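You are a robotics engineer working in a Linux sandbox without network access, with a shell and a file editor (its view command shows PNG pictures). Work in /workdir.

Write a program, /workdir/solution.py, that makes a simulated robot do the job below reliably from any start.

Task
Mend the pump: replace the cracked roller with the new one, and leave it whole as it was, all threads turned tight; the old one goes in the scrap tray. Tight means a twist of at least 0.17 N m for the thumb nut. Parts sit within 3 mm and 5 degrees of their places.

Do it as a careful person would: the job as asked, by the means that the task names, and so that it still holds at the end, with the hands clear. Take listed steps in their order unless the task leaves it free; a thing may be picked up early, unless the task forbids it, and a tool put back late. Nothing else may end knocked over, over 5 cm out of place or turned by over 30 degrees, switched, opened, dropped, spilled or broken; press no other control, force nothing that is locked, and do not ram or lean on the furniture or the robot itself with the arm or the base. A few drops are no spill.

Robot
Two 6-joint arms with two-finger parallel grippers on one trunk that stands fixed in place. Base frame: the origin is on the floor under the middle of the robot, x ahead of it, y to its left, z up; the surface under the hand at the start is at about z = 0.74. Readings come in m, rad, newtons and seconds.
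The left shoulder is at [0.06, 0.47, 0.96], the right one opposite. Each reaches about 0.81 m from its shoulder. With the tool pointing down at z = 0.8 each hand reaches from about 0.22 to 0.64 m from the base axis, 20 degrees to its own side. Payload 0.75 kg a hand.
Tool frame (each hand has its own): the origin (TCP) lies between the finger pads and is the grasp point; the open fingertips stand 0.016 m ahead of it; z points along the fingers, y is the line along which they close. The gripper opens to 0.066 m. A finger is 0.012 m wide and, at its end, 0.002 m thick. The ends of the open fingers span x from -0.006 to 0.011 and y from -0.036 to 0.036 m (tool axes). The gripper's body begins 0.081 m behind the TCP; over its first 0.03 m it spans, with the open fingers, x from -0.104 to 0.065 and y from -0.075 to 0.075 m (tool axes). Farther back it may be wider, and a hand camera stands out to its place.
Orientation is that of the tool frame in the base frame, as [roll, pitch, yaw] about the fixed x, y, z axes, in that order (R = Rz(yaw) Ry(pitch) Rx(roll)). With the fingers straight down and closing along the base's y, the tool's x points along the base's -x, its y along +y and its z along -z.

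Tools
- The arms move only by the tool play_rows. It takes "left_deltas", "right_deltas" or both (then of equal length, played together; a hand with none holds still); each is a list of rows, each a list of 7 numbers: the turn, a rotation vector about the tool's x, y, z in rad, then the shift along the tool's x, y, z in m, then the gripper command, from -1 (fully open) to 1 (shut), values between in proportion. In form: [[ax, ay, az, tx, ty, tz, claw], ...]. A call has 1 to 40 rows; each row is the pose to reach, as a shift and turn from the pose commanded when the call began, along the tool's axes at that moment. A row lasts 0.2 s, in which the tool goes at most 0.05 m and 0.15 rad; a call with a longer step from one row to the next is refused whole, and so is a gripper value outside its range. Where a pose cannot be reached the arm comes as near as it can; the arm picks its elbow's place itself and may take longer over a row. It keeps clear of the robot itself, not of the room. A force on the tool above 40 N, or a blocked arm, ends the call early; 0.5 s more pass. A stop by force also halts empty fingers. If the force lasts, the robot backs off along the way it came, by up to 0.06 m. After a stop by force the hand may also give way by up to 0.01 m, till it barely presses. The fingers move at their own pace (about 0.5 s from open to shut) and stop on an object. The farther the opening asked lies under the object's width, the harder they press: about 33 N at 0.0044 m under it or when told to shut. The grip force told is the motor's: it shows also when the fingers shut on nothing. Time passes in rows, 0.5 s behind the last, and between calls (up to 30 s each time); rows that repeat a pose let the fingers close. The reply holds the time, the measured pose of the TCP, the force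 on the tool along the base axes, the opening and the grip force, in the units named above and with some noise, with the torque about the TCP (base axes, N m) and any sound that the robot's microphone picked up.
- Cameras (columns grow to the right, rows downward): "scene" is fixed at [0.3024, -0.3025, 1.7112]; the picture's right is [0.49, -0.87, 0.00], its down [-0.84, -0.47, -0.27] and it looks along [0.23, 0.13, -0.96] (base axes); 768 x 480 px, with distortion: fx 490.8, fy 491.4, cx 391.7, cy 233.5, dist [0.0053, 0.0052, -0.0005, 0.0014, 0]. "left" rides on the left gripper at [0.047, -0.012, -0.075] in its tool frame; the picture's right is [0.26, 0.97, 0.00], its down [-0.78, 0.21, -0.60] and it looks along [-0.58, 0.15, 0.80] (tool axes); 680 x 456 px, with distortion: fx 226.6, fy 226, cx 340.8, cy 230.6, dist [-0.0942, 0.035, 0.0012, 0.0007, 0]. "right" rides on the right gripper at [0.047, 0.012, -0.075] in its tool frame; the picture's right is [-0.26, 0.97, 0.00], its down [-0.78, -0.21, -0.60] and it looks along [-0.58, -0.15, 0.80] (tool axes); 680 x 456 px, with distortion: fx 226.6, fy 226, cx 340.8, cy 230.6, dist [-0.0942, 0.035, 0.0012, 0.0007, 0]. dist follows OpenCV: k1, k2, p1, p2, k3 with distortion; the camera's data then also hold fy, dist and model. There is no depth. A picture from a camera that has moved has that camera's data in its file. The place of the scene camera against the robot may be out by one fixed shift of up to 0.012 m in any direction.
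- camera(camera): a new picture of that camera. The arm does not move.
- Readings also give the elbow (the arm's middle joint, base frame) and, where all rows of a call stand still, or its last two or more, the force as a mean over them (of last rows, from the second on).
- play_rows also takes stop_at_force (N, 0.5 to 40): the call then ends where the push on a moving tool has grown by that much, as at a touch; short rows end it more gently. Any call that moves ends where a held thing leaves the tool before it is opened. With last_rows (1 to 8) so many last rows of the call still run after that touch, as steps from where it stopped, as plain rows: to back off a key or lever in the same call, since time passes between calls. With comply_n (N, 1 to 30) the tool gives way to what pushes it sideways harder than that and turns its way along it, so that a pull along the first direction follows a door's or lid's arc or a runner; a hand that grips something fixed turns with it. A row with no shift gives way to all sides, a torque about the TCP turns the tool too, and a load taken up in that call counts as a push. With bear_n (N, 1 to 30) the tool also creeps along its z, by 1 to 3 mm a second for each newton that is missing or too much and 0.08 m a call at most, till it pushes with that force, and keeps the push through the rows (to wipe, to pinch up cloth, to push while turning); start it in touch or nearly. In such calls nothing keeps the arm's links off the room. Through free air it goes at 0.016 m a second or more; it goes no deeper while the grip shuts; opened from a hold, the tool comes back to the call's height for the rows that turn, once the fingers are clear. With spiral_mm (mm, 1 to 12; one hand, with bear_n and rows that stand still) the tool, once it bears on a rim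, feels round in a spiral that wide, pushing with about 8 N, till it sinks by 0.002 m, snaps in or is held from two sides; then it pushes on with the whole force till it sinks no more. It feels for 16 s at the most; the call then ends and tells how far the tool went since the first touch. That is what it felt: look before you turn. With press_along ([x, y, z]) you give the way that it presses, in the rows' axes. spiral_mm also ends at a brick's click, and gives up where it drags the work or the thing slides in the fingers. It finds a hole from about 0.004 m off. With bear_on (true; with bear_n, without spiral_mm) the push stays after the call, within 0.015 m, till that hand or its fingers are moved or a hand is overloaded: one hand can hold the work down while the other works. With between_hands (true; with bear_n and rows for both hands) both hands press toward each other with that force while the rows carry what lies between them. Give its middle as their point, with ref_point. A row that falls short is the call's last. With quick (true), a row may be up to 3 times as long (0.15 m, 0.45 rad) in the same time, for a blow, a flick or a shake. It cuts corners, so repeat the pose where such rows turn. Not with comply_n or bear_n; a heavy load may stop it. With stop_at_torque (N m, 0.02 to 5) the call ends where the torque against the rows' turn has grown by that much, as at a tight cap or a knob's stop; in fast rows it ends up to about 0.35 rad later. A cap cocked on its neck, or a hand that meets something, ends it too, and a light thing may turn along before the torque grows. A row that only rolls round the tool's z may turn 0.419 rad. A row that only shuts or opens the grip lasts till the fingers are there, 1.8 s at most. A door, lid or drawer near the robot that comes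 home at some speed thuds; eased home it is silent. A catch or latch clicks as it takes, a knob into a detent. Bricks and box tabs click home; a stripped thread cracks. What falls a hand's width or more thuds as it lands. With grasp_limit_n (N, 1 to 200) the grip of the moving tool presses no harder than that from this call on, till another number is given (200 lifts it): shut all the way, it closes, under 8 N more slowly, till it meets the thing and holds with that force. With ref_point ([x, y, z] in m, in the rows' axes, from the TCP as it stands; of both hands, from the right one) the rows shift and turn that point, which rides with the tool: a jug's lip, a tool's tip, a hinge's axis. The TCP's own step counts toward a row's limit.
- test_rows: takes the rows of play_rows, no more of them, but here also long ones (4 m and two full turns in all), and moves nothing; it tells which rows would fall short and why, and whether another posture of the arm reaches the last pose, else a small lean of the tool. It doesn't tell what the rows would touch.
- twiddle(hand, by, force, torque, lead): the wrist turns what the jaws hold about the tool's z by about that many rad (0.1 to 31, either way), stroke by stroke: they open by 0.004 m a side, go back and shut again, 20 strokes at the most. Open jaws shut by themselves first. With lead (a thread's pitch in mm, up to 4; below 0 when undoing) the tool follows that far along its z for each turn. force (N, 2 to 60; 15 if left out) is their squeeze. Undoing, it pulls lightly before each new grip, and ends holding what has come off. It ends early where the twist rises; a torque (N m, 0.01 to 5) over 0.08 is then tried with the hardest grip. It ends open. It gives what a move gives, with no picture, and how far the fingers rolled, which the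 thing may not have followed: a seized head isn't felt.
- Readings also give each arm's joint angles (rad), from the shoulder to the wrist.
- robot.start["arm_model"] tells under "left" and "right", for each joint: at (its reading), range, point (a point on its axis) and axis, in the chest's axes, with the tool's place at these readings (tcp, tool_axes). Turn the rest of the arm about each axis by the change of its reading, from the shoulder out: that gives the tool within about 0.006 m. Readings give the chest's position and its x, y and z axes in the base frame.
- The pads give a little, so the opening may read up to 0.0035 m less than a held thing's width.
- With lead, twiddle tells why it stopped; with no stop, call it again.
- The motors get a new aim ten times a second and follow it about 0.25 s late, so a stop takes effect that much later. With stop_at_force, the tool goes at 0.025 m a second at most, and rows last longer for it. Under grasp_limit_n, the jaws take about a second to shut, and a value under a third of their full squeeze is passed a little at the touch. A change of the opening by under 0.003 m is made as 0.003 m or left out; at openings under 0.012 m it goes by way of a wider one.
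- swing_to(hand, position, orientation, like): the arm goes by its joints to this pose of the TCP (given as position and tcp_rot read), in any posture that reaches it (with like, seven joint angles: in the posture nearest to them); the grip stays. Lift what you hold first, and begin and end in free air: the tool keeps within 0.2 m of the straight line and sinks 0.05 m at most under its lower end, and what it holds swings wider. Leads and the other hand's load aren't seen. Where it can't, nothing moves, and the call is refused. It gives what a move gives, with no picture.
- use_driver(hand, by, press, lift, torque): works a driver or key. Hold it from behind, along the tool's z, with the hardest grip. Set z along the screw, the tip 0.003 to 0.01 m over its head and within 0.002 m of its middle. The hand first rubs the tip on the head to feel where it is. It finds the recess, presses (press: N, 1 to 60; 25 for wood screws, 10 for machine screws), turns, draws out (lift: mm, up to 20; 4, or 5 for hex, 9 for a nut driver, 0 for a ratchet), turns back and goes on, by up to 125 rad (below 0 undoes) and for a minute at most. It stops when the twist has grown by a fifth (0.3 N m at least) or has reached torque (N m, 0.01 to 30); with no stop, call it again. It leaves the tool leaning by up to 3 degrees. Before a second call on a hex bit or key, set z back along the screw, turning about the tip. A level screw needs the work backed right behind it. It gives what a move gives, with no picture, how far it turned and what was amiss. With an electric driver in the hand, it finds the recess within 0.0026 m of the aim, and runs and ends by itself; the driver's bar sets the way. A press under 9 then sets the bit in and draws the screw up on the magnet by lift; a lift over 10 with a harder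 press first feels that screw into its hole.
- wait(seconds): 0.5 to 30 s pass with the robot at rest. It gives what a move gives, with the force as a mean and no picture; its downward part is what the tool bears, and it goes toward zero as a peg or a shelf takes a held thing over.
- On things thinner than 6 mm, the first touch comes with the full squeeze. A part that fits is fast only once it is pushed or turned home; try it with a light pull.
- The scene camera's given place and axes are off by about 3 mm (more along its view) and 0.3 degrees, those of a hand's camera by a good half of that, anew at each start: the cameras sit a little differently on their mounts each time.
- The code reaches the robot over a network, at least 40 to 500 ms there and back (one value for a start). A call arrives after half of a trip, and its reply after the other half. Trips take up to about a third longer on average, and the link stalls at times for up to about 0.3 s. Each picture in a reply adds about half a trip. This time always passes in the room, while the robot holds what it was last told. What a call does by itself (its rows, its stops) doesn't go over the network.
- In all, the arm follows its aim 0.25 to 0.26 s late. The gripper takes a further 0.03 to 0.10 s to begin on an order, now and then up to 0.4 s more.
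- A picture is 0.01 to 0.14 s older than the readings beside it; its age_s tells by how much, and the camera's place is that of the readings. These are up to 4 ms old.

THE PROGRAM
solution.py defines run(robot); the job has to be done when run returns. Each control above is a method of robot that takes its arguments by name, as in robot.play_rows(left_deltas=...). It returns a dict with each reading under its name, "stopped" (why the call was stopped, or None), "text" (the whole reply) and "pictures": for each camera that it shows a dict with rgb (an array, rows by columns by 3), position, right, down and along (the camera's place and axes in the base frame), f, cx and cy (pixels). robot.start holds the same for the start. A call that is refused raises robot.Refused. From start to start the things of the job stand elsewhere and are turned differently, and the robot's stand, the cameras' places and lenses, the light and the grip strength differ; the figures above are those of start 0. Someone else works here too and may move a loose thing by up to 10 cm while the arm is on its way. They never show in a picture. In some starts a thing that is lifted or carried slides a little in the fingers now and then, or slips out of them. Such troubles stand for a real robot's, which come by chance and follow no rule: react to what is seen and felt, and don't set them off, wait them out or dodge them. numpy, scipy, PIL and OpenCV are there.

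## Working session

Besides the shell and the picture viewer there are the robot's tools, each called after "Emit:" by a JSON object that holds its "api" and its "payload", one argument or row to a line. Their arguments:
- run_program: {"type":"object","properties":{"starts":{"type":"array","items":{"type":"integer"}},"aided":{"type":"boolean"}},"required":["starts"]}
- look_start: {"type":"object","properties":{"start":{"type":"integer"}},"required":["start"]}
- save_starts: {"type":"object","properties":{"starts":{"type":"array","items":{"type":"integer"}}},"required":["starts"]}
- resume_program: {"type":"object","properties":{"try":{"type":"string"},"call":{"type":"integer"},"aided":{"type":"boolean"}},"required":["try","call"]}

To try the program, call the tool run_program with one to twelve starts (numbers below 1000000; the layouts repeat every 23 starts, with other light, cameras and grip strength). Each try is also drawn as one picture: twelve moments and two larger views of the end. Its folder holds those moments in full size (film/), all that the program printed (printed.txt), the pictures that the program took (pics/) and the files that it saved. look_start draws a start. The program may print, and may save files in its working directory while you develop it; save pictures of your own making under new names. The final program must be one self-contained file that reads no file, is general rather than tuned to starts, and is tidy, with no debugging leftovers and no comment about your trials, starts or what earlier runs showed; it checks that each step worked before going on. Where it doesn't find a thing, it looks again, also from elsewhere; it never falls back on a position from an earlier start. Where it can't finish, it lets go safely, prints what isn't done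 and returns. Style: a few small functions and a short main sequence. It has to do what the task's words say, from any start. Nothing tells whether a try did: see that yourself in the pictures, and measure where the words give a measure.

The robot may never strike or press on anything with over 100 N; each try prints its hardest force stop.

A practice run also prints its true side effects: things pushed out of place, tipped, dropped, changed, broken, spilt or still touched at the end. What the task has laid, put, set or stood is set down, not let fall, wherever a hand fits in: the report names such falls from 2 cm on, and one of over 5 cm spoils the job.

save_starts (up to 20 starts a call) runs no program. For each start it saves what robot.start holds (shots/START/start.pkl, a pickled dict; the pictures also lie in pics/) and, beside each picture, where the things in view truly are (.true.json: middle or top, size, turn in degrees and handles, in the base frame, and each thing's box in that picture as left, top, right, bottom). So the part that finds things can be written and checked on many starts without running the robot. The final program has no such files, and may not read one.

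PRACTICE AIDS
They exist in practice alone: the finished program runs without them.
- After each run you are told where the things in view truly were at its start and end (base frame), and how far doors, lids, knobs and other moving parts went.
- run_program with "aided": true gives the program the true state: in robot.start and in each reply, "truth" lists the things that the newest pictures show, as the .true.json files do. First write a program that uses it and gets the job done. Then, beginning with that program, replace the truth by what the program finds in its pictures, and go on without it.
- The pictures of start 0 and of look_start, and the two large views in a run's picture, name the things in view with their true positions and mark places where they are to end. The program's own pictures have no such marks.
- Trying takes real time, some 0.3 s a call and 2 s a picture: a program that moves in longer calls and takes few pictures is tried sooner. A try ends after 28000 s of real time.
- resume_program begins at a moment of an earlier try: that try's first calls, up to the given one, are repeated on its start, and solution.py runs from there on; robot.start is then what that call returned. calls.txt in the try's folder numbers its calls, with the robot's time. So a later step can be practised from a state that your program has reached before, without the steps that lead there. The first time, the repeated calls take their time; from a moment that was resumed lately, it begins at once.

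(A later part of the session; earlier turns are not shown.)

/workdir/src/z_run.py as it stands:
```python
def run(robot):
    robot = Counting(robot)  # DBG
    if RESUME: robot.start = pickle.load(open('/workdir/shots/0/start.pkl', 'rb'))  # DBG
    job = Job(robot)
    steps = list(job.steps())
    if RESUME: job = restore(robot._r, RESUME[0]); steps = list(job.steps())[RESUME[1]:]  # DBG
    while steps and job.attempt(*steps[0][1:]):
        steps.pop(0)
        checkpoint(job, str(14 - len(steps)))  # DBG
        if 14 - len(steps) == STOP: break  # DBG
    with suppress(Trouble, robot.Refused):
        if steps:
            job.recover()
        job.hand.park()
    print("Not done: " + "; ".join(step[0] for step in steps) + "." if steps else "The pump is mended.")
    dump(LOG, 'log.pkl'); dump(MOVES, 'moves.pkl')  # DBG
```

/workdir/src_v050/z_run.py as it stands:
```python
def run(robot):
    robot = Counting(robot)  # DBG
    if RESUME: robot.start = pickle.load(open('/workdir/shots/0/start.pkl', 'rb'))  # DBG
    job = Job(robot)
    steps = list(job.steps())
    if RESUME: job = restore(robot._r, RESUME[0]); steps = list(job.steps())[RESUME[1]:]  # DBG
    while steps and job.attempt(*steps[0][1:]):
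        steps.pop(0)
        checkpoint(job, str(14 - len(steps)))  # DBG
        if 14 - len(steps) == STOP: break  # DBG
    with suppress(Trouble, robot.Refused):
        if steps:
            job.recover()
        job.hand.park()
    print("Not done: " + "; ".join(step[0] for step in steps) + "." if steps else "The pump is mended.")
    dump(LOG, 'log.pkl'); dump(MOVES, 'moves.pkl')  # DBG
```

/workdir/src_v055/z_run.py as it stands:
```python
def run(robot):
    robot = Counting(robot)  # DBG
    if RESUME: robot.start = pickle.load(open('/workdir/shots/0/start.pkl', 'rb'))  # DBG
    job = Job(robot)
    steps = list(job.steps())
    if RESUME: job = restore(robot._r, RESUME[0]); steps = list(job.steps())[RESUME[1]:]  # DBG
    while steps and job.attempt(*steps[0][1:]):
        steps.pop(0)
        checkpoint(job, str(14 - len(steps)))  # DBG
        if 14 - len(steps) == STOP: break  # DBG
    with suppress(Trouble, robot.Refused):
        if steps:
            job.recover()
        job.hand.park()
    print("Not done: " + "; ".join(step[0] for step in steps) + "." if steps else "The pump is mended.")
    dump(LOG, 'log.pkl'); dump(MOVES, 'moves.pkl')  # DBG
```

View /workdir/runs/056_start4834/film.png

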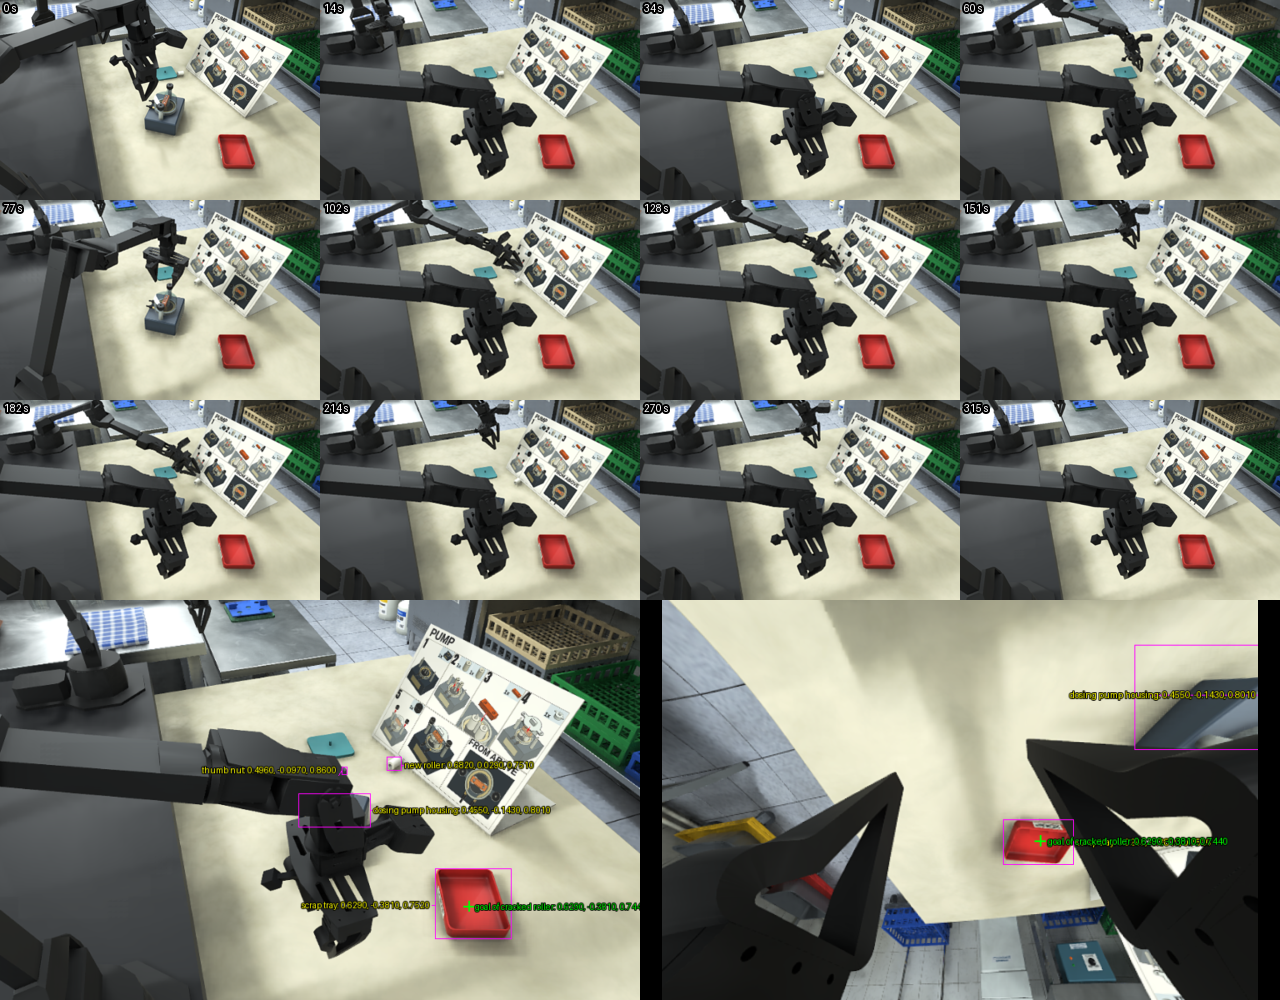

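```bash
cd /workdir; ls src; cat final.sh b.sh; wc -l src/*; sed -n 1,420p solution.py
```

```text
a_geom.py
b_shapes.py
c_vision.py
d_hand.py
dbg.py
e_job.py
z_run.py
#!/bin/bash
cd /workdir; cat src/[a-e]_*.py src/z_run.py | grep -v "# DBG" > solution.py; python -c "import ast;ast.parse(open('solution.py').read())"; wc solution.py
#!/bin/bash
# usage: b.sh [extra python line]   (debug build)
cd /workdir; cat src/[a-f]_*.py src/dbg.py > lib.py; (cat lib.py; if [ -f "$1" ]; then cat $1; else cat src/z_run.py; echo "$1"; fi) > solution.py; python -c "import ast;ast.parse(open('solution.py').read())"
   97 src/a_geom.py
   71 src/b_shapes.py
  226 src/c_vision.py
  241 src/d_hand.py
   70 src/dbg.py
  622 src/e_job.py
   16 src/z_run.py
 1343 total
"""Mend the dosing pump: thumb nuts, cover and bridge off, the cracked roller into the scrap tray, the new one in,
and all back on, with the nuts tight.

Things are found by their colours and measured by fitting their outlines to the pictures. Each look at the pump also
corrects the readings of the arm that looks. `Job.steps` lists the work.
"""

from contextlib import suppress
from itertools import chain, product

import cv2
import numpy as np
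from numpy.linalg import inv, norm
from scipy.spatial import ConvexHull
from scipy.spatial.transform import Rotation

TABLE, TRAVEL = 0.74, 0.93  # heights of the table, and of the fingertips on longer ways
OPEN, EMPTY, HARD = 0.066, 0.006, 200  # widest opening, opening that holds nothing, and no limit on the grip
UP = np.array([0.0, 0.0, 1.0])


class Trouble(Exception):
    """A step did not work."""


# ---------------------------------------------------------------- geometry

def rot(vector):
    return Rotation.from_rotvec(vector).as_matrix()


def rotvec(pose):
    return Rotation.from_matrix(pose[:3, :3]).as_rotvec()


def frame(axes=np.eye(3), place=(0, 0, 0)):
    pose = np.eye(4)
    pose[:3, :3], pose[:3, 3] = axes, place
    return pose


def shift(x=0.0, y=0.0, z=0.0):
    return frame(place=(x, y, z))


def turn(x=0.0, y=0.0, z=0.0):
    return frame(rot([x, y, z]))


def apply(pose, points):
    return np.asarray(points) @ pose[:3, :3].T + pose[:3, 3]


def gap(a, b):
    """Shift and turn that lead from pose b to pose a."""
    return np.r_[a[:3, 3] - b[:3, 3], rotvec(a[:3, :3] @ b[:3, :3].T)]


def moved(pose, step):
    return frame(rot(step[3:]) @ pose[:3, :3], pose[:3, 3] + step[:3])


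def unit(vectors):
    return vectors / (norm(vectors, axis=-1, keepdims=True) + 1e-12)


def bearing(vector):
    return np.arctan2(vector[1], vector[0])


def wrap(angle, period=2 * np.pi):
    return (angle + period / 2) % period - period / 2


def tilt(pose):
    return np.arccos(min(1.0, abs(pose[2, 2])))


def upright(pose):
    return pose[2, 2] > 0.7


def apart(a, b):
    """Level distance between two poses."""
    return norm(a[:2, 3] - b[:2, 3])


def downward(yaw):
    return turn(z=yaw) @ turn(y=np.pi)


def carry(pose):
    """Turns a small shift and turn of a frame, on its own axes, into the same motion told at the origin."""
    axes = pose[:3, :3]
    return np.block([[axes, np.cross(pose[:3, 3], axes.T).T], [np.zeros((3, 3)), axes]])


# ---------------------------------------------------------------- shapes
# A shape is a list of convex solids (points, layer, edge). A solid hides the outlines of those of its own and lower
# layers. Its own outline is not used, or darker than what lies round it, or either darker or lighter.

UNUSED, DARK, EITHER = 0, 1, 2


def disc(radius, z, x=0.0, y=0.0):
    """Points of a level circle; all shapes are given in mm."""
    a = np.linspace(0, 2 * np.pi, 48, endpoint=False)
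    return np.c_[x + radius * np.cos(a), y + radius * np.sin(a), np.full(48, z)] / 1000


def ends(radius, low, high, layer, edge, x=0.0):
    """The two ends of a cylinder or a hole, each of which shows from its own side only."""
    return [(disc(radius, low, x)[::-1], layer, edge), (disc(radius, high, x), layer, edge)]


def cylinder(radius, low, high, x=0.0, y=0.0):
    return np.r_[disc(radius, low, x, y), disc(radius, high, x, y)]


def slab(half_x, half_y, low, high, radius):
    return np.vstack([cylinder(radius, low, high, x * (half_x - radius), y * (half_y - radius))
                      for x in (-1, 1) for y in (-1, 1)])


def box(half_x, half_y, low, high, radius):
    a, b = np.mgrid[0:np.pi / 2:4j, 0:np.pi / 2:4j].reshape(2, -1)
    corner = np.array([half_x, half_y, (high - low) / 2]) + radius * (
        np.c_[np.cos(a) * np.cos(b), np.sin(a) * np.cos(b), np.sin(b)] - 1)
    signs = np.mgrid[-1:2:2, -1:2:2, -1:2:2].reshape(3, -1).T
    return ((corner * signs[:, None]).reshape(-1, 3) + [0, 0, (low + high) / 2]) / 1000


def placed(shape, pose, layer=0, used=True):
    return [(apply(pose, points), own + layer, edge if used else UNUSED) for points, own, edge in shape]


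def finger_shape(opening):
    tip = [[8.4, 0, 15.2], [-1.3, 0, 15.2], [8.4, 2.4, 15.2], [-1.3, 2.4, 15.2],
           [19.9, 5.3, -40], [-20.9, 5.3, -40], [19.9, 24, -40], [-20.9, 24, -40]]
    root = [[x, y, z] for x, z in ((20, -35), (-20, -35), (31, -47), (28, -62), (-29, -62)) for y in (4, 27)]
    return [((np.array(points) / 1000 + [0, opening / 2, -0.013]) * [1, side, 1], layer, edge)
            for side in (-1, 1) for points, layer, edge in ((tip, 50, DARK), (root, 51, UNUSED))]


def gripper_points(opening):
    """Points along the fingers' edges and over the underside of the gripper's body."""
    edges = [np.vstack(np.linspace(points[:4], points[4:], 15)) for points, _, _ in finger_shape(opening)[::2]]
    return np.vstack(edges + [disc(radius, -94, -20) for radius in range(25, 90, 10)])


STUD_X, PIN_X = 61.1, 17.2
HOUSING = [(box(77.9, 59.85, 3.1, 63.3, 5.1), 0, DARK), (cylinder(43, 63.3, 75), 1, EITHER), (disc(37, 75), 2, DARK)]
COVER = [(box(15, 6, 36, 52, 1), 0, UNUSED), (cylinder(43, 0, 36), 1, DARK), (box(58, 9, 32, 36, 0.1), 0, EITHER)]
BRIDGE = [(box(27.05, 8.05, 0.2, 11.3, 1), 0, EITHER)]
for way in (-1, 1):
    HOUSING += [(cylinder(8, 63.3, 106.5, way * STUD_X), 3, EITHER),  # post
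                (cylinder(3, 106.5, 123, way * STUD_X), 4, UNUSED),  # stud
                (cylinder(11, 66, 94, way * PIN_X), 3, UNUSED)]  # roller
    HOUSING += [(cylinder(6, way * 43, way * 72, x, 69.2)[:, [0, 2, 1]], 1, UNUSED) for x in (-16, 16)]  # tube ends
    COVER += [(cylinder(11, 32, 36, way * STUD_X), 1, EITHER), (disc(3.6, 34, way * STUD_X), 2, EITHER)]
    BRIDGE += ends(3.9, 0.2, 11.3, 2, EITHER, way * PIN_X)
TOP = [(box(77.9, 59.85, 53.1, 63.3, 5.1), 0, DARK)] + HOUSING[1:]  # seen from above, the housing's sides mirror the table
NUT = [(np.r_[cylinder(12.9, 5.3, 16.6), cylinder(11.7, 4.7, 17.6)], 1, DARK), (cylinder(7, 0, 4.7), 1, DARK),
       (disc(4, 0)[::-1], 2, DARK), (disc(3.3, 17.7), 2, DARK)]
ROLLER = [(cylinder(11, 0, 28), 0, EITHER), *ends(11, 0, 28, 1, EITHER), *ends(3.9, 0, 28, 2, DARK)]
TRAY = [(slab(64, 49, 1.5, 24, 8), 0, DARK)]
BOARD = [(slab(50, 50, 0, 8, 10), 0, DARK)]

# ---------------------------------------------------------------- vision

WIDE = (14, 10, 6, 4, 3, 2, 2)  # how far edges are sought, in pixels, round by round
CELL = 0.002
BENCH = np.mgrid[0.17:0.78:CELL, -0.6:0.6:CELL, TABLE:TABLE:1j][..., 0].transpose(1, 2, 0)


def flat(points):
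    return points[..., :2] / np.maximum(points[..., 2:], 1e-3)


def best(fits):
    return max(fits, key=lambda fit: fit[1])


class View:
    """A picture with its lens, and its camera's pose in the base frame, which may be `askew` by so many rad."""

    def __init__(self, picture, askew=0.005):
        self.image = cv2.GaussianBlur(picture["rgb"].astype(np.float32), (0, 0), 0.6)
        self.f, self.askew, self.aim = picture["f"], askew, None
        self.glare = min(3 * (picture["rgb"].max(2) > 250).mean(), 1)  # burnt-out white spreads over edges
        self.lens = np.array([[self.f, 0, picture["cx"]], [0, picture.get("fy", self.f), picture["cy"]], [0, 0, 1]])
        self.dist = np.array(picture.get("dist", np.zeros(5)), float)
        axes = np.c_[picture["right"], picture["down"], picture["along"]]
        self.pose = frame(Rotation.from_matrix(axes).as_matrix(), picture["position"])

    def pixels(self, rays):
        x, y = rays[..., 0], rays[..., 1]
        k1, k2, p1, p2, k3 = self.dist
        r = np.minimum(x * x + y * y, 5)
        gain = 1 + r * (k1 + r * (k2 + r * k3))
        bent = [x * gain + 2 * p1 * x * y + p2 * (r + 2 * x * x), y * gain + 2 * p2 * x * y + p1 * (r + 2 * y * y)]
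        return np.stack(bent, -1) * self.lens.diagonal()[:2] + self.lens[:2, 2]

    def project(self, points):
        return self.pixels(flat(apply(inv(self.pose), points)))

    def shows(self, pixels):
        return ((pixels > 3) & (pixels < np.array(self.image.shape[1::-1]) - 4)).all(-1)

    def colours(self, pixels):
        pixels = np.clip(pixels, -9, 9999).astype(np.float32)
        return cv2.remap(self.image, pixels[..., 0], pixels[..., 1], cv2.INTER_CUBIC, borderMode=cv2.BORDER_REPLICATE)

    def averted(self, points):
        """Whether these points (camera frame) form a disc that does not show its face."""
        if len(points) != 48:
            return False
        across = points[24] - points[0]
        return np.cross(across, unit(points[36] - points[12])) @ points[0] * self.f > -3.5 * points[0] @ points[0]

    def outline(self, shape):
        """Visible points on a shape's outlines (camera frame), their normals in the picture and their edge kinds."""
        shape = [solid for solid in placed(shape, inv(self.pose)) if not self.averted(solid[0])]
        hulls = []
        for points, _, _ in shape:
            hull = points[cv2.convexHull(flat(points).astype(np.float32), returnPoints=False)[:, 0]]
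            sides = np.roll(flat(hull), -1, 0) - flat(hull)
            hulls.append((hull, norm(sides, axis=1), unit(sides[:, ::-1] * [1, -1])))
        found = [np.zeros((0, 6))]
        for (hull, lengths, normals), (_, layer, edge) in zip(hulls, shape):
            if edge == UNUSED or hull[:, 2].min() < 0.01:
                continue
            way_round = np.r_[0, np.cumsum(lengths)]
            at = np.linspace(0, way_round[-1], int(np.clip(way_round[-1] * self.f / 3, 10, 500)), endpoint=False)
            corners = np.c_[flat(hull), 1 / hull[:, 2]]
            x, y, near = (np.interp(at, way_round, np.r_[c, c[0]]) for c in corners.T)
            rays = np.c_[x, y]
            seen = self.shows(self.pixels(rays))
            for (other, _, outward), (_, other_layer, _) in zip(hulls, shape):
                if other is not hull and other_layer >= layer:
                    seen &= (rays @ outward.T - (flat(other) * outward).sum(1)).max(1) > 2.5 / self.f
            side = np.searchsorted(way_round, at, "right") - 1
            found.append(np.c_[rays / near[:, None], 1 / near, normals[side], np.full(len(at), edge)][seen])
        found = np.vstack(found)
        return found[:, :3], found[:, 3:5], found[:, 5]

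    def edges(self, rays, normals, kinds, reach):
        """The best edge within `reach` pixels along each normal, and how clear it is (0 to 1)."""
        steps = np.arange(-reach - 1, reach + 1.1, 0.5)
        lines = rays[:, None] + steps[:, None] * normals[:, None] / self.f
        beside = normals[:, None, ::-1] * [1, -1] / self.f
        colours = sum(self.colours(self.pixels(lines + k * beside)) for k in (-1, 0, 1)) / 3
        change = colours[:, 2:] - colours[:, :-2]
        slope = norm(change, axis=2) * ((kinds[:, None] == EITHER) | (change.sum(2) > 0))
        before, peak, after, steps = slope[:, :-2], slope[:, 1:-1], slope[:, 2:], steps[2:-2]
        merit = peak * (peak > before) * (peak >= after) * np.exp(-0.7 * (steps / reach) ** 2)
        pick = np.arange(len(rays)), merit.argmax(1)
        fine = (after - before)[pick] / np.maximum((2 * peak - before - after)[pick], 1e-6)
        offsets = steps[pick[1]] + np.clip(fine, -1, 1) / 4
        return rays + normals * offsets[:, None] / self.f, np.clip((peak[pick] - 3) / 10, 0, 1) * (merit[pick] > 0)

    def fit(self, shape, pose, others, slack, reaches=WIDE[2:]):
        """Move a shape from its likely pose onto the picture's edges; slack: how far it may go on its own six axes.

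        Gives the pose, the share of the outline that lies on edges, and the fit's information matrix."""
        likely, prior = pose, np.diag(1 / np.square(slack))
        for reach in reaches:
            points, normals, kinds = self.outline(placed(shape, pose) + others)
            if len(points) < 12:
                return pose, 0.0, prior
            targets, clear = self.edges(flat(points), normals, kinds, reach)
            own = apply(inv(pose) @ self.pose, points)
            for _ in range(4):
                to_camera = inv(self.pose) @ pose
                points = apply(to_camera, own)
                miss = ((targets - flat(points)) * normals).sum(1) * self.f
                pull = np.c_[normals, -(normals * flat(points)).sum(1)] / points[:, 2:] * self.f @ to_camera[:3, :3]
                jacobian = np.c_[pull, np.cross(own, pull)]
                weighted = jacobian.T * clear / (1 + (4 * miss / reach) ** 2) ** 2
                information = weighted @ jacobian + prior
                step = np.linalg.solve(information, weighted @ miss - prior @ gap(inv(likely) @ pose, np.eye(4)))
                pose = pose @ moved(np.eye(4), step)
        return pose, float(np.mean((abs(miss) < 1 + self.glare / 2) * (clear > 0.2))), information

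    def contrast(self, shape, poses, others):
        """How well the outline of a shape lies along edges of the picture, for many poses close to the first."""
        points, normals, kinds = self.outline(placed(shape, poses[0]) + others)
        if len(points) < 12:
            return np.zeros(len(poses))
        some = slice(None, None, len(points) // 200 + 1)
        moves = inv(self.pose) @ np.array(poses) @ inv(poses[0]) @ self.pose
        rays = flat(points[some] @ moves[:, :3, :3].transpose(0, 2, 1) + moves[:, None, :3, 3])
        out = normals[some] * 2 / self.f
        across, along = (self.colours(self.pixels(rays + d)) - self.colours(self.pixels(rays - d))
                         for d in (out, out[:, ::-1] * [1, -1]))
        right_way = (kinds[some] == EITHER) | (across.sum(2) > 0)
        return (np.sqrt(norm(across, axis=2)) * right_way - np.sqrt(norm(along, axis=2))).mean(1)

    def search(self, shape, pose, others, reach, step, turns=(0,)):
        """The best of the poses on a level grid round the given one."""
        grid = np.arange(-round(reach / step), round(reach / step) + 1) * step
        shifts = np.array([shift()] + [shift(x, y) for x in grid for y in grid])
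        poses = [shifts @ pose @ turn(z=angle) for angle in turns]
        scores = np.concatenate([self.contrast(shape, group, others) for group in poses])
        return np.concatenate(poses)[scores.argmax()]

    def tones(self, points):
        """Redness, blueness and brightness (logarithmic) at a grid of points; NaN outside the picture."""
        rays = flat(apply(inv(self.pose), points))
        pixels = self.pixels(np.clip(rays, -3, 3))
        tones = np.log(np.maximum(self.colours(pixels), 0) + 10) @ [[1, 0, 1 / 3], [-1, -1, 1 / 3], [0, 1, 1 / 3]]
        return np.where(self.shows(pixels)[..., None], tones, np.nan)

    def likeness(self, thing, points):
        """How much the colours at a grid of points are like the thing's (0 to 1)."""
        table = self.tones(BENCH)
        tones = self.tones(points) - np.median(table[table[..., 2] >= np.nanquantile(table[..., 2], 0.6)], axis=0)
        return np.nan_to_num(np.exp(-np.square((cv2.GaussianBlur(tones, (3, 3), 0) - thing.tone) / thing.spread).sum(2) / 2))

    def patches(self, thing):
        """Places, the best first, where a patch of the thing's colour and size shows on the table."""
        alike, size = self.likeness(thing, BENCH + UP * thing.height / 2), thing.radius / CELL
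        inner, outer = (cv2.GaussianBlur(alike, (0, 0), k * size) for k in (0.5, 2))
        small, places = 0, []
        for level, weight in ((0.12, 1), (0.5, 0.06)):  # a patch that all but joins a larger one counts for less
            _, blobs, measures, _ = cv2.connectedComponentsWithStats((inner > level).astype(np.uint8))
            small = np.maximum(small, weight * (measures[blobs, cv2.CC_STAT_AREA] < 18 * size ** 2))
        merit = (inner - 1.1 * outer) * small * (BENCH[..., 0] < 0.72)
        while len(places) < 4 and merit.max() > 0.02:
            places.append(BENCH.reshape(-1, 3)[merit.argmax()])
            merit[norm(BENCH - places[-1], axis=2) < 2 * thing.radius] = 0
        return places

    def match(self, thing, place, others):
        """The way of lying near a place that suits the picture best, and how well it does."""
        fits = []
        for rest in thing.rests:
            step = 0.001 + 0.04 * thing.radius
            turns = np.arange(0, np.pi, 2 * step / thing.radius)
            pose = self.search(placed(thing.shape, rest), shift(*place), others, 10 * step, step, turns) @ rest
            pose, quality, _ = self.fit(thing.shape, pose, others, np.r_[[0.005] * 3, self.askew + 0.2 * abs(pose[2, :3])])
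            seen, whole = (len(self.outline(placed(thing.shape, pose) + hiding)[0]) for hiding in (others, []))
            share = seen / max(whole, 1) * self.shows(self.project(apply(pose, thing.points))).mean()
            fits.append((pose, quality * min(share / 0.5, 1)))
        return best(fits)

    def perches(self, thing, pump):
        """Guesses at where a thing may rest on the pump: on its housing, among its rollers or on its cover."""
        turns = np.arange(0, np.pi, 0.005 / thing.radius)
        return [self.search(placed(thing.shape, rest), pump @ shift(z=height), [], 0.075, 0.0025, turns) @ rest
                for height in (0.0633, 0.085, 0.111) for rest in thing.rests]


def fit_all(thing, pose, looks):
    """Fit a thing to several views, each given with what hides things in it. Gives the pose and how well it suits."""
    slack, body = np.array([0.001] * 3 + [0.025] * 3), thing.shape[0][0]
    for k, scale in enumerate((6, 3, 1), 1):
        fits = [view.fit(thing.shape, pose, others, scale * slack, WIDE[k:]) for view, others in looks]
        weights = [(quality ** 4 + 1e-6) * inv(inv(information) + np.diag(slack ** 2)) for _, quality, information in fits]
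        pull = sum(weight @ gap(inv(pose) @ fit[0], shift()) for weight, fit in zip(weights, fits))
        pose = pose @ moved(shift(), np.linalg.solve(sum(weights), pull))
    alike = max(view.likeness(thing, apply(pose, [0.7 * body + 0.3 * body.mean(0)])).mean() for view, _ in looks)
    return pose, np.mean(sorted(fit[1] for fit in fits)[-2:]) * (alike > 0.3)


class Thing:
    """A shape that stands on its origin. Its tone is told against the table's; it can rest on so many sides."""

    def __init__(self, name, shape, tone, sides=1):
        self.name, self.shape, self.tone, self.pose = name, shape, np.array(tone), None
        self.opaque = [] if shape is COVER else shape
        self.points = np.vstack([solid[0] for solid in shape])
        self.radius, self.height = norm(self.points[:, :2], axis=1).max(), shape[0][0][:, 2].max()
        self.spread = np.r_[[0.012 + 0.25 * norm(tone[:2]) + 0.03 * abs(tone[2])] * 2, 0.3 + 0.15 * abs(tone[2])]
        tipped = [turn(x=k * np.pi / 2) @ shift(z=-self.height / 2) for k in range(1, sides)]
        self.rests = [shift()] + [shift(z=-self.foot(pose)) @ pose for pose in tipped]

    def middle(self, pose):
        return apply(pose, UP * self.height / 2)

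    def foot(self, pose):
        return apply(pose, self.points)[:, 2].min()

    def rest(self, pose):
        """The way of resting that is nearest to a pose."""
        return max(self.rests, key=lambda rest: rest[2, :3] @ pose[2, :3])

    def resting(self, pose):
        """The pose into which the thing settles when it is let go."""
        base = pose @ inv(self.rest(pose))
        return shift(*base[:2, 3], self.foot(pose)) @ turn(z=bearing(base[:, 0])) @ self.rest(pose)


# ---------------------------------------------------------------- the arms

class Hand:
    """One arm. Its pose is that of the fingertips, with the errors of the readings learnt from views of the pump."""

    JOINTS = [0, 1, 3, 4, 5, 6]
    TIPS = shift(z=0.013)  # from the TCP
    WRIST = 0.213  # its distance from the fingertips

    def __init__(self, robot, side):
        self.robot, self.side, self.sign = robot, side, 1 if side == "left" else -1
        model, chest = robot.start["arm_model"][side], np.array(robot.start["chest position"])
        self.zero, self.limits, points, axes = (np.array(model[key])[self.JOINTS] for key in ("at", "range", "point", "axis"))
        self.points, self.axes = points + chest, unit(axes)
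        self.tool = frame(Rotation.from_matrix(np.transpose(model["tool_axes"])).as_matrix(), model["tcp"] + chest) @ self.TIPS
        self.errors = np.zeros(18)  # of the base, the joints and the tool
        self.doubt = np.diag(np.square([.012, .012, .002, .003, .003, .015] + [.01, .005, .007, .03, .03, .03]
                                       + [.001] * 3 + [.004] * 3))
        self.lag = np.array([[-.002, -.045, -.010, -.0015, -.0025, -.003], [.003, -.006, -.004, .0025, .004, .004]])
        self.read(robot.start)
        self.aim, self.width = self.chain(self.q)[0], OPEN
        self.mount = inv(self.aim) @ View(robot.start["pictures"][side]).pose
        self.calibrated, self.stance = False, None

    def chain(self, q):
        """Pose and Jacobian at these joint angles, as the robot reckons them."""
        pose, axes, points = np.eye(4), [], []
```

```bash
cd /workdir && sed -n 20,241p src/d_hand.py
```

```text
        self.read(robot.start)
        self.aim, self.width = self.chain(self.q)[0], OPEN
        self.mount = inv(self.aim) @ View(robot.start["pictures"][side]).pose
        self.calibrated, self.stance = False, None

    def chain(self, q):
        """Pose and Jacobian at these joint angles, as the robot reckons them."""
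        pose, axes, points = np.eye(4), [], []
        for axis, point, spin in zip(self.axes, self.points, rot(self.axes * (q - self.zero)[:, None])):
            axes.append(pose[:3, :3] @ axis)
            points.append(apply(pose, point))
            pose = pose @ frame(spin, point - spin @ point)
        pose = pose @ self.tool
        return pose, np.c_[np.cross(axes, pose[:3, 3] - np.array(points)), axes].T

    def true_chain(self, q):
        pose, jacobian = self.chain(q + self.errors[6:12])
        return moved(np.eye(4), self.errors[:6]) @ pose @ moved(np.eye(4), self.errors[12:]), jacobian

    def solve(self, chain, pose, q, joints=1, axes=1):
        for _ in range(40):
            reached, jacobian = chain(q)
            jacobian = (jacobian.T * axes).T * joints
            step = np.linalg.solve(jacobian.T @ jacobian + 1e-6 * np.eye(6), jacobian.T @ gap(pose, reached))
            q = np.clip(q + step / max(1, abs(step).max() / 0.3), self.limits[:, 0] + 0.02, self.limits[:, 1] - 0.02)
            if abs(step).max() < 1e-5:
                break
        return q

    def angles(self, pose):
        heading = self.heading(pose)
        roll = wrap(heading - bearing(pose[:, 1]) + np.pi / 2)
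        return self.solve(self.true_chain, pose, np.array([-self.sign * heading, 0.4, 1.4, 0, 1.2, -self.sign * roll]))

    def reaches(self, pose):
        """Whether the arm can take a pose, off the ends of its joints and with the gripper clear of the robot's stand."""
        q = self.angles(pose)
        clear = apply(self.chain(q)[0], [[0, 0.04, -0.115], [0, -0.04, -0.115]])[:, 0].min() > 0.217
        return clear and norm(gap(self.true_chain(q)[0], pose)) < 0.001 and min(abs(q[:, None] - self.limits).min(), q[4]) > 0.15

    def offset(self, q, way, yaw=0.0):
        """Joint angles a little way from q. Waist and elbow stay put, as they are too coarse for fine work."""
        pose = moved(self.true_chain(q)[0], np.r_[way, 0, 0, yaw])
        return self.solve(self.true_chain, pose, q, [0, 1, 0, 1, 1, 1], [1, 1, 1, 0, 0, 1])

    @property
    def pose(self):
        return self.true_chain(self.q)[0]

    @property
    def shoulder(self):
        return moved(np.eye(4), self.errors[:6]) @ shift(*self.points[1])

    def heading(self, pose):
        return bearing((pose - self.shoulder)[:, 3])

    def serves(self, pose):
        """Whether the arm gets to a place without much lean, and however the hand is turned."""
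        return apart(self.shoulder, pose) < 0.65 and pose[0, 3] > 0.265

    def leeway(self, places, lean):
        """How much farther out places are than a hand with this lean needs, to keep its wrist bent and off the stand."""
        reach = norm(places[..., :2] - self.shoulder[:2, 3], axis=-1)
        return np.minimum(reach - np.clip(0.19 + 0.7 * lean, 0.35, 0.53), 1.5 * (places[..., 0] - 0.275 - 0.05 * lean))

    def leaned(self, pose):
        """The pose, leaned as far as the arm needs to reach it with a bent elbow."""
        for _ in range(100):
            back = self.shoulder[:3, 3] - apply(pose, -UP * self.WRIST)
            if norm(back) < 0.565 + 0.045 * min(tilt(pose), 0.5):
                break
            pose = moved(pose, np.r_[0, 0, 0, 0.01 * unit(np.cross(back, pose[:3, 2]))])
        return pose

    def learn(self, pose, spread):
        """Kalman step on the reading errors, from a pose that the camera measured. False if it is past belief."""
        reckoned, jacobian = self.true_chain(self.q)
        effect = np.c_[carry(frame(place=-reckoned[:3, 3])), jacobian, carry(frame(reckoned[:3, :3]))]
        creep = np.r_[pose[1, 3], -pose[0, 3], 0, 0, 0, 1, np.zeros(12)] * 0.005  # the pump may have turned a little
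        self.doubt += np.outer(creep, creep) + np.diag(np.square([6e-4, 6e-4, 2e-4, 0, 0, 0] + [5e-4] * 3 + [2e-3] * 3 + [0] * 6))
        miss, weight = gap(pose, reckoned), inv(effect @ self.doubt @ effect.T + spread)
        print('chi', int(miss @ weight @ miss))  # DBG
        if miss @ weight @ miss > 80:
            return False
        gain = self.doubt @ effect.T @ weight
        self.errors += gain @ miss
        self.doubt -= gain @ effect @ self.doubt
        return True

    def read(self, reply):
        get = lambda name: np.array(reply[f"{self.side}_{name}"])
        told = frame(Rotation.from_euler("xyz", get("tcp_rot")).as_matrix(), get("position")) @ self.TIPS
        q = get("joint angles")[self.JOINTS]
        pose, jacobian = self.chain(q)
        weighted = jacobian.T * [100, 100, 100, 1, 1, 1]
        self.q = q + np.linalg.solve(weighted @ jacobian + np.eye(6), weighted @ gap(told, pose))
        self.opening, self.twist = float(get("opening")), get("moment") @ (UP - told[:3, 2]) / 2
        self.reply, self.force, self.moment = reply, get("ft_force"), get("moment")  # DBG

    def look(self):
        view = View(self.robot.camera(camera=self.side)["pictures"][self.side], 0.005 if self.calibrated else 0.05)
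        view.pose = self.pose @ self.mount
        return view

    def levelled(self, pose):
        """Where a level thing is that seems tilted, as the hand is not turned as it reads."""
        tips = shift(*self.pose[:3, 3])
        return tips @ turn(*np.cross(pose[:3, 2], UP)) @ inv(tips) @ pose

    def fingers(self):
        return placed(finger_shape(self.opening), self.pose, used=False)

    def see_fingers(self):
        """Find out where the camera sits against the fingertips."""
        view, shape = self.look(), finger_shape(self.opening)
        pose, quality, _ = view.fit(shape, view.search(shape, self.pose, [], 0.006, 0.001), [], [0.005] * 3 + [1e-4] * 3)
        print(self.side, 'fingers', mm(gap(inv(self.pose) @ pose, shift())), round(quality, 2)); show(view, placed(shape, pose), 'fingers')  # DBG
        if quality > 0.5:
            self.mount = inv(pose) @ view.pose

    def swing(self, pose):
        """Go to a pose that is told in full, so that the aim is known from here on."""
        tcp = pose @ inv(self.TIPS)
        angles, like = Rotation.from_matrix(tcp[:3, :3]).as_euler("xyz").tolist(), np.insert(self.angles(pose), 2, 0).tolist()
        self.read(self.robot.swing_to(hand=self.side, position=tcp[:3, 3].tolist(), orientation=angles, like=like))
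        self.aim = pose

    def play(self, rows, **options):
        """Play rows of turn, shift and opening."""
        rows = np.array(rows, float)
        self.aim = self.aim @ inv(self.TIPS) @ frame(rot(rows[-1, :3]), rows[-1, 3:6]) @ self.TIPS
        self.width, rows[:, 6] = rows[-1, 6], 1 - 2 * rows[:, 6] / OPEN
        reply = self.robot.play_rows(**{f"{self.side}_deltas": rows.tolist()}, **options)
        self.read(reply)
        if reply["stopped"] or "out of reach" in reply["text"]:
            self.aim = self.chain(self.q)[0]
            raise Trouble(reply["stopped"] or "the place is out of reach")

    def rows_needed(self, start, end, metres, radians):
        pace = np.array([self.chain(q)[1] @ (end - start) for q in np.linspace(start, end, 3)])
        return int(max(norm(pace[:, :3], axis=1).max() / metres, norm(pace[:, 3:], axis=1).max() / radians)) + 1

    def go(self, *stations, speed=0.12, free=True, haste=1, **options):
        """Go through joint angles. Each joint's aim leads by what its friction holds back, which is learnt in free air."""
        q, aims = self.q, [self.solve(self.chain, self.aim, self.q)]
        lead = aims[0] - q
        for station in stations:
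            way, count = station - q, self.rows_needed(q, station, 0.2 * speed, 0.1 * haste)
            for _ in range(count):
                q = q + way / count
                lead += (np.where(way > 0, self.lag[1], self.lag[0]) - lead) * np.minimum(abs(way) / count / 0.002, 1)
                aims += list(np.linspace(aims[-1], q + lead, self.rows_needed(aims[-1], q + lead, 0.045, 0.14 * haste) + 1)[1:])
        lead[1] = self.lag[:, 1].mean()  # else the shoulder creeps on
        aims = [self.chain(aim)[0] for aim in aims + [aims[-1], aims[-1], q + lead]]
        for first in range(0, len(aims), 40):
            steps = [self.TIPS @ inv(self.aim) @ aim @ inv(self.TIPS) for aim in aims[first:first + 40]]
            self.play([[*rotvec(step), *step[:3, 3], self.width] for step in steps], quick=haste > 1, **options)
        MOVES.append((self.side, q, way, lead, self.q, free, speed))  # DBG
        if free and abs(way[1]) > 0.002:
            self.lag[int(way[1] > 0), 1] += np.clip(0.6 * (q - self.q)[1], -0.008, 0.008)

    def slide(self, way, yaw=0.0, free=True):
        self.go(self.offset(self.q, way, yaw), speed=0.04, free=free)

    def settle(self, pose, tolerance, height_tolerance=0.0025):
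        """Close in on a pose near by, urging the joints on where they stick, and growing less choosy."""
        miss, urge = gap(pose, self.pose), 0
        for allowed in tolerance + 0.0002 * np.arange(-3, 7).clip(0) ** 2:
            print('    miss', mm(miss))  # DBG
            way = miss[:3] * [1, 1, abs(miss[2]) > height_tolerance]
            if norm(way) < allowed and abs(miss[5]) < 12 * allowed:
                return
            self.slide(way + urge * unit(way), miss[5])
            before, miss = miss, gap(pose, self.pose)
            urge = urge + 0.0006 if norm((miss - before)[:3]) < 0.0003 else 0
        raise Trouble("the fingers do not get to their place")

    def above(self, pose):
        return self.angles(self.leaned(shift(z=TRAVEL - pose[2, 3]) @ pose))

    def hover(self, pose, height=0.025):
        """Travel to a place from which the shoulder can lower the tool to this pose."""
        q = self.angles(self.leaned(pose))
        self.go(self.above(self.pose), self.above(pose), self.offset(q, UP * (height + 0.02)), self.offset(q, UP * height))

    def rise(self):
        """Go up to the height of travel. There a swing sets the wrist right, should it have rolled over."""
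        try:
            self.go(self.above(self.pose))
        except Trouble:
            if self.pose[2, 3] < TRAVEL - 0.01:
                raise
        self.swing(self.aim)

    def park(self):
        if self.pose[2, 3] < TRAVEL - 0.01:
            self.go(self.above(self.pose))
        self.swing(shift(0.33, 0.48 * self.sign, 0.96) @ downward(0))

    def grip(self, width):
        self.play([[0] * 6 + [width]] * 2, grasp_limit_n=HARD)

    def take_stance(self):
        """Get ready to turn an upright thing. Gives how far the hand can turn either way.

        A nearly upright hand just rolls its wrist. One that leans swings round the thing, and leans more for that."""
        lean = tilt(self.pose)
        self.stance = None if lean < 0.12 else self.pose @ turn(y=-0.12)
        return 2.8 if self.stance is None else np.arccos(lean / (lean + 0.12))

    def wind(self, place, angle, width, force=HARD):
        """Set the fingers' opening, then turn about a place to this angle, clockwise from the stance."""
        if self.stance is None:
            by = angle + self.sign * self.solve(self.chain, self.aim, self.q)[5]
            self.play([[0, 0, step, 0, 0, 0, width] for step in np.linspace(0, by, int(abs(by) / 0.41) + 2)], grasp_limit_n=force)
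        else:
            now, self.width = wrap(bearing(self.stance[:, 1]) - bearing(self.pose[:, 1])), width
            steps = np.linspace(now, angle, int(abs(angle - now) / 0.27) + 2)[1:]
            stations = [self.angles(frame(rot(-UP * step) @ self.stance[:3, :3], place)) for step in steps]
            self.go(*stations, free=width > 0, haste=3, grasp_limit_n=force)
```

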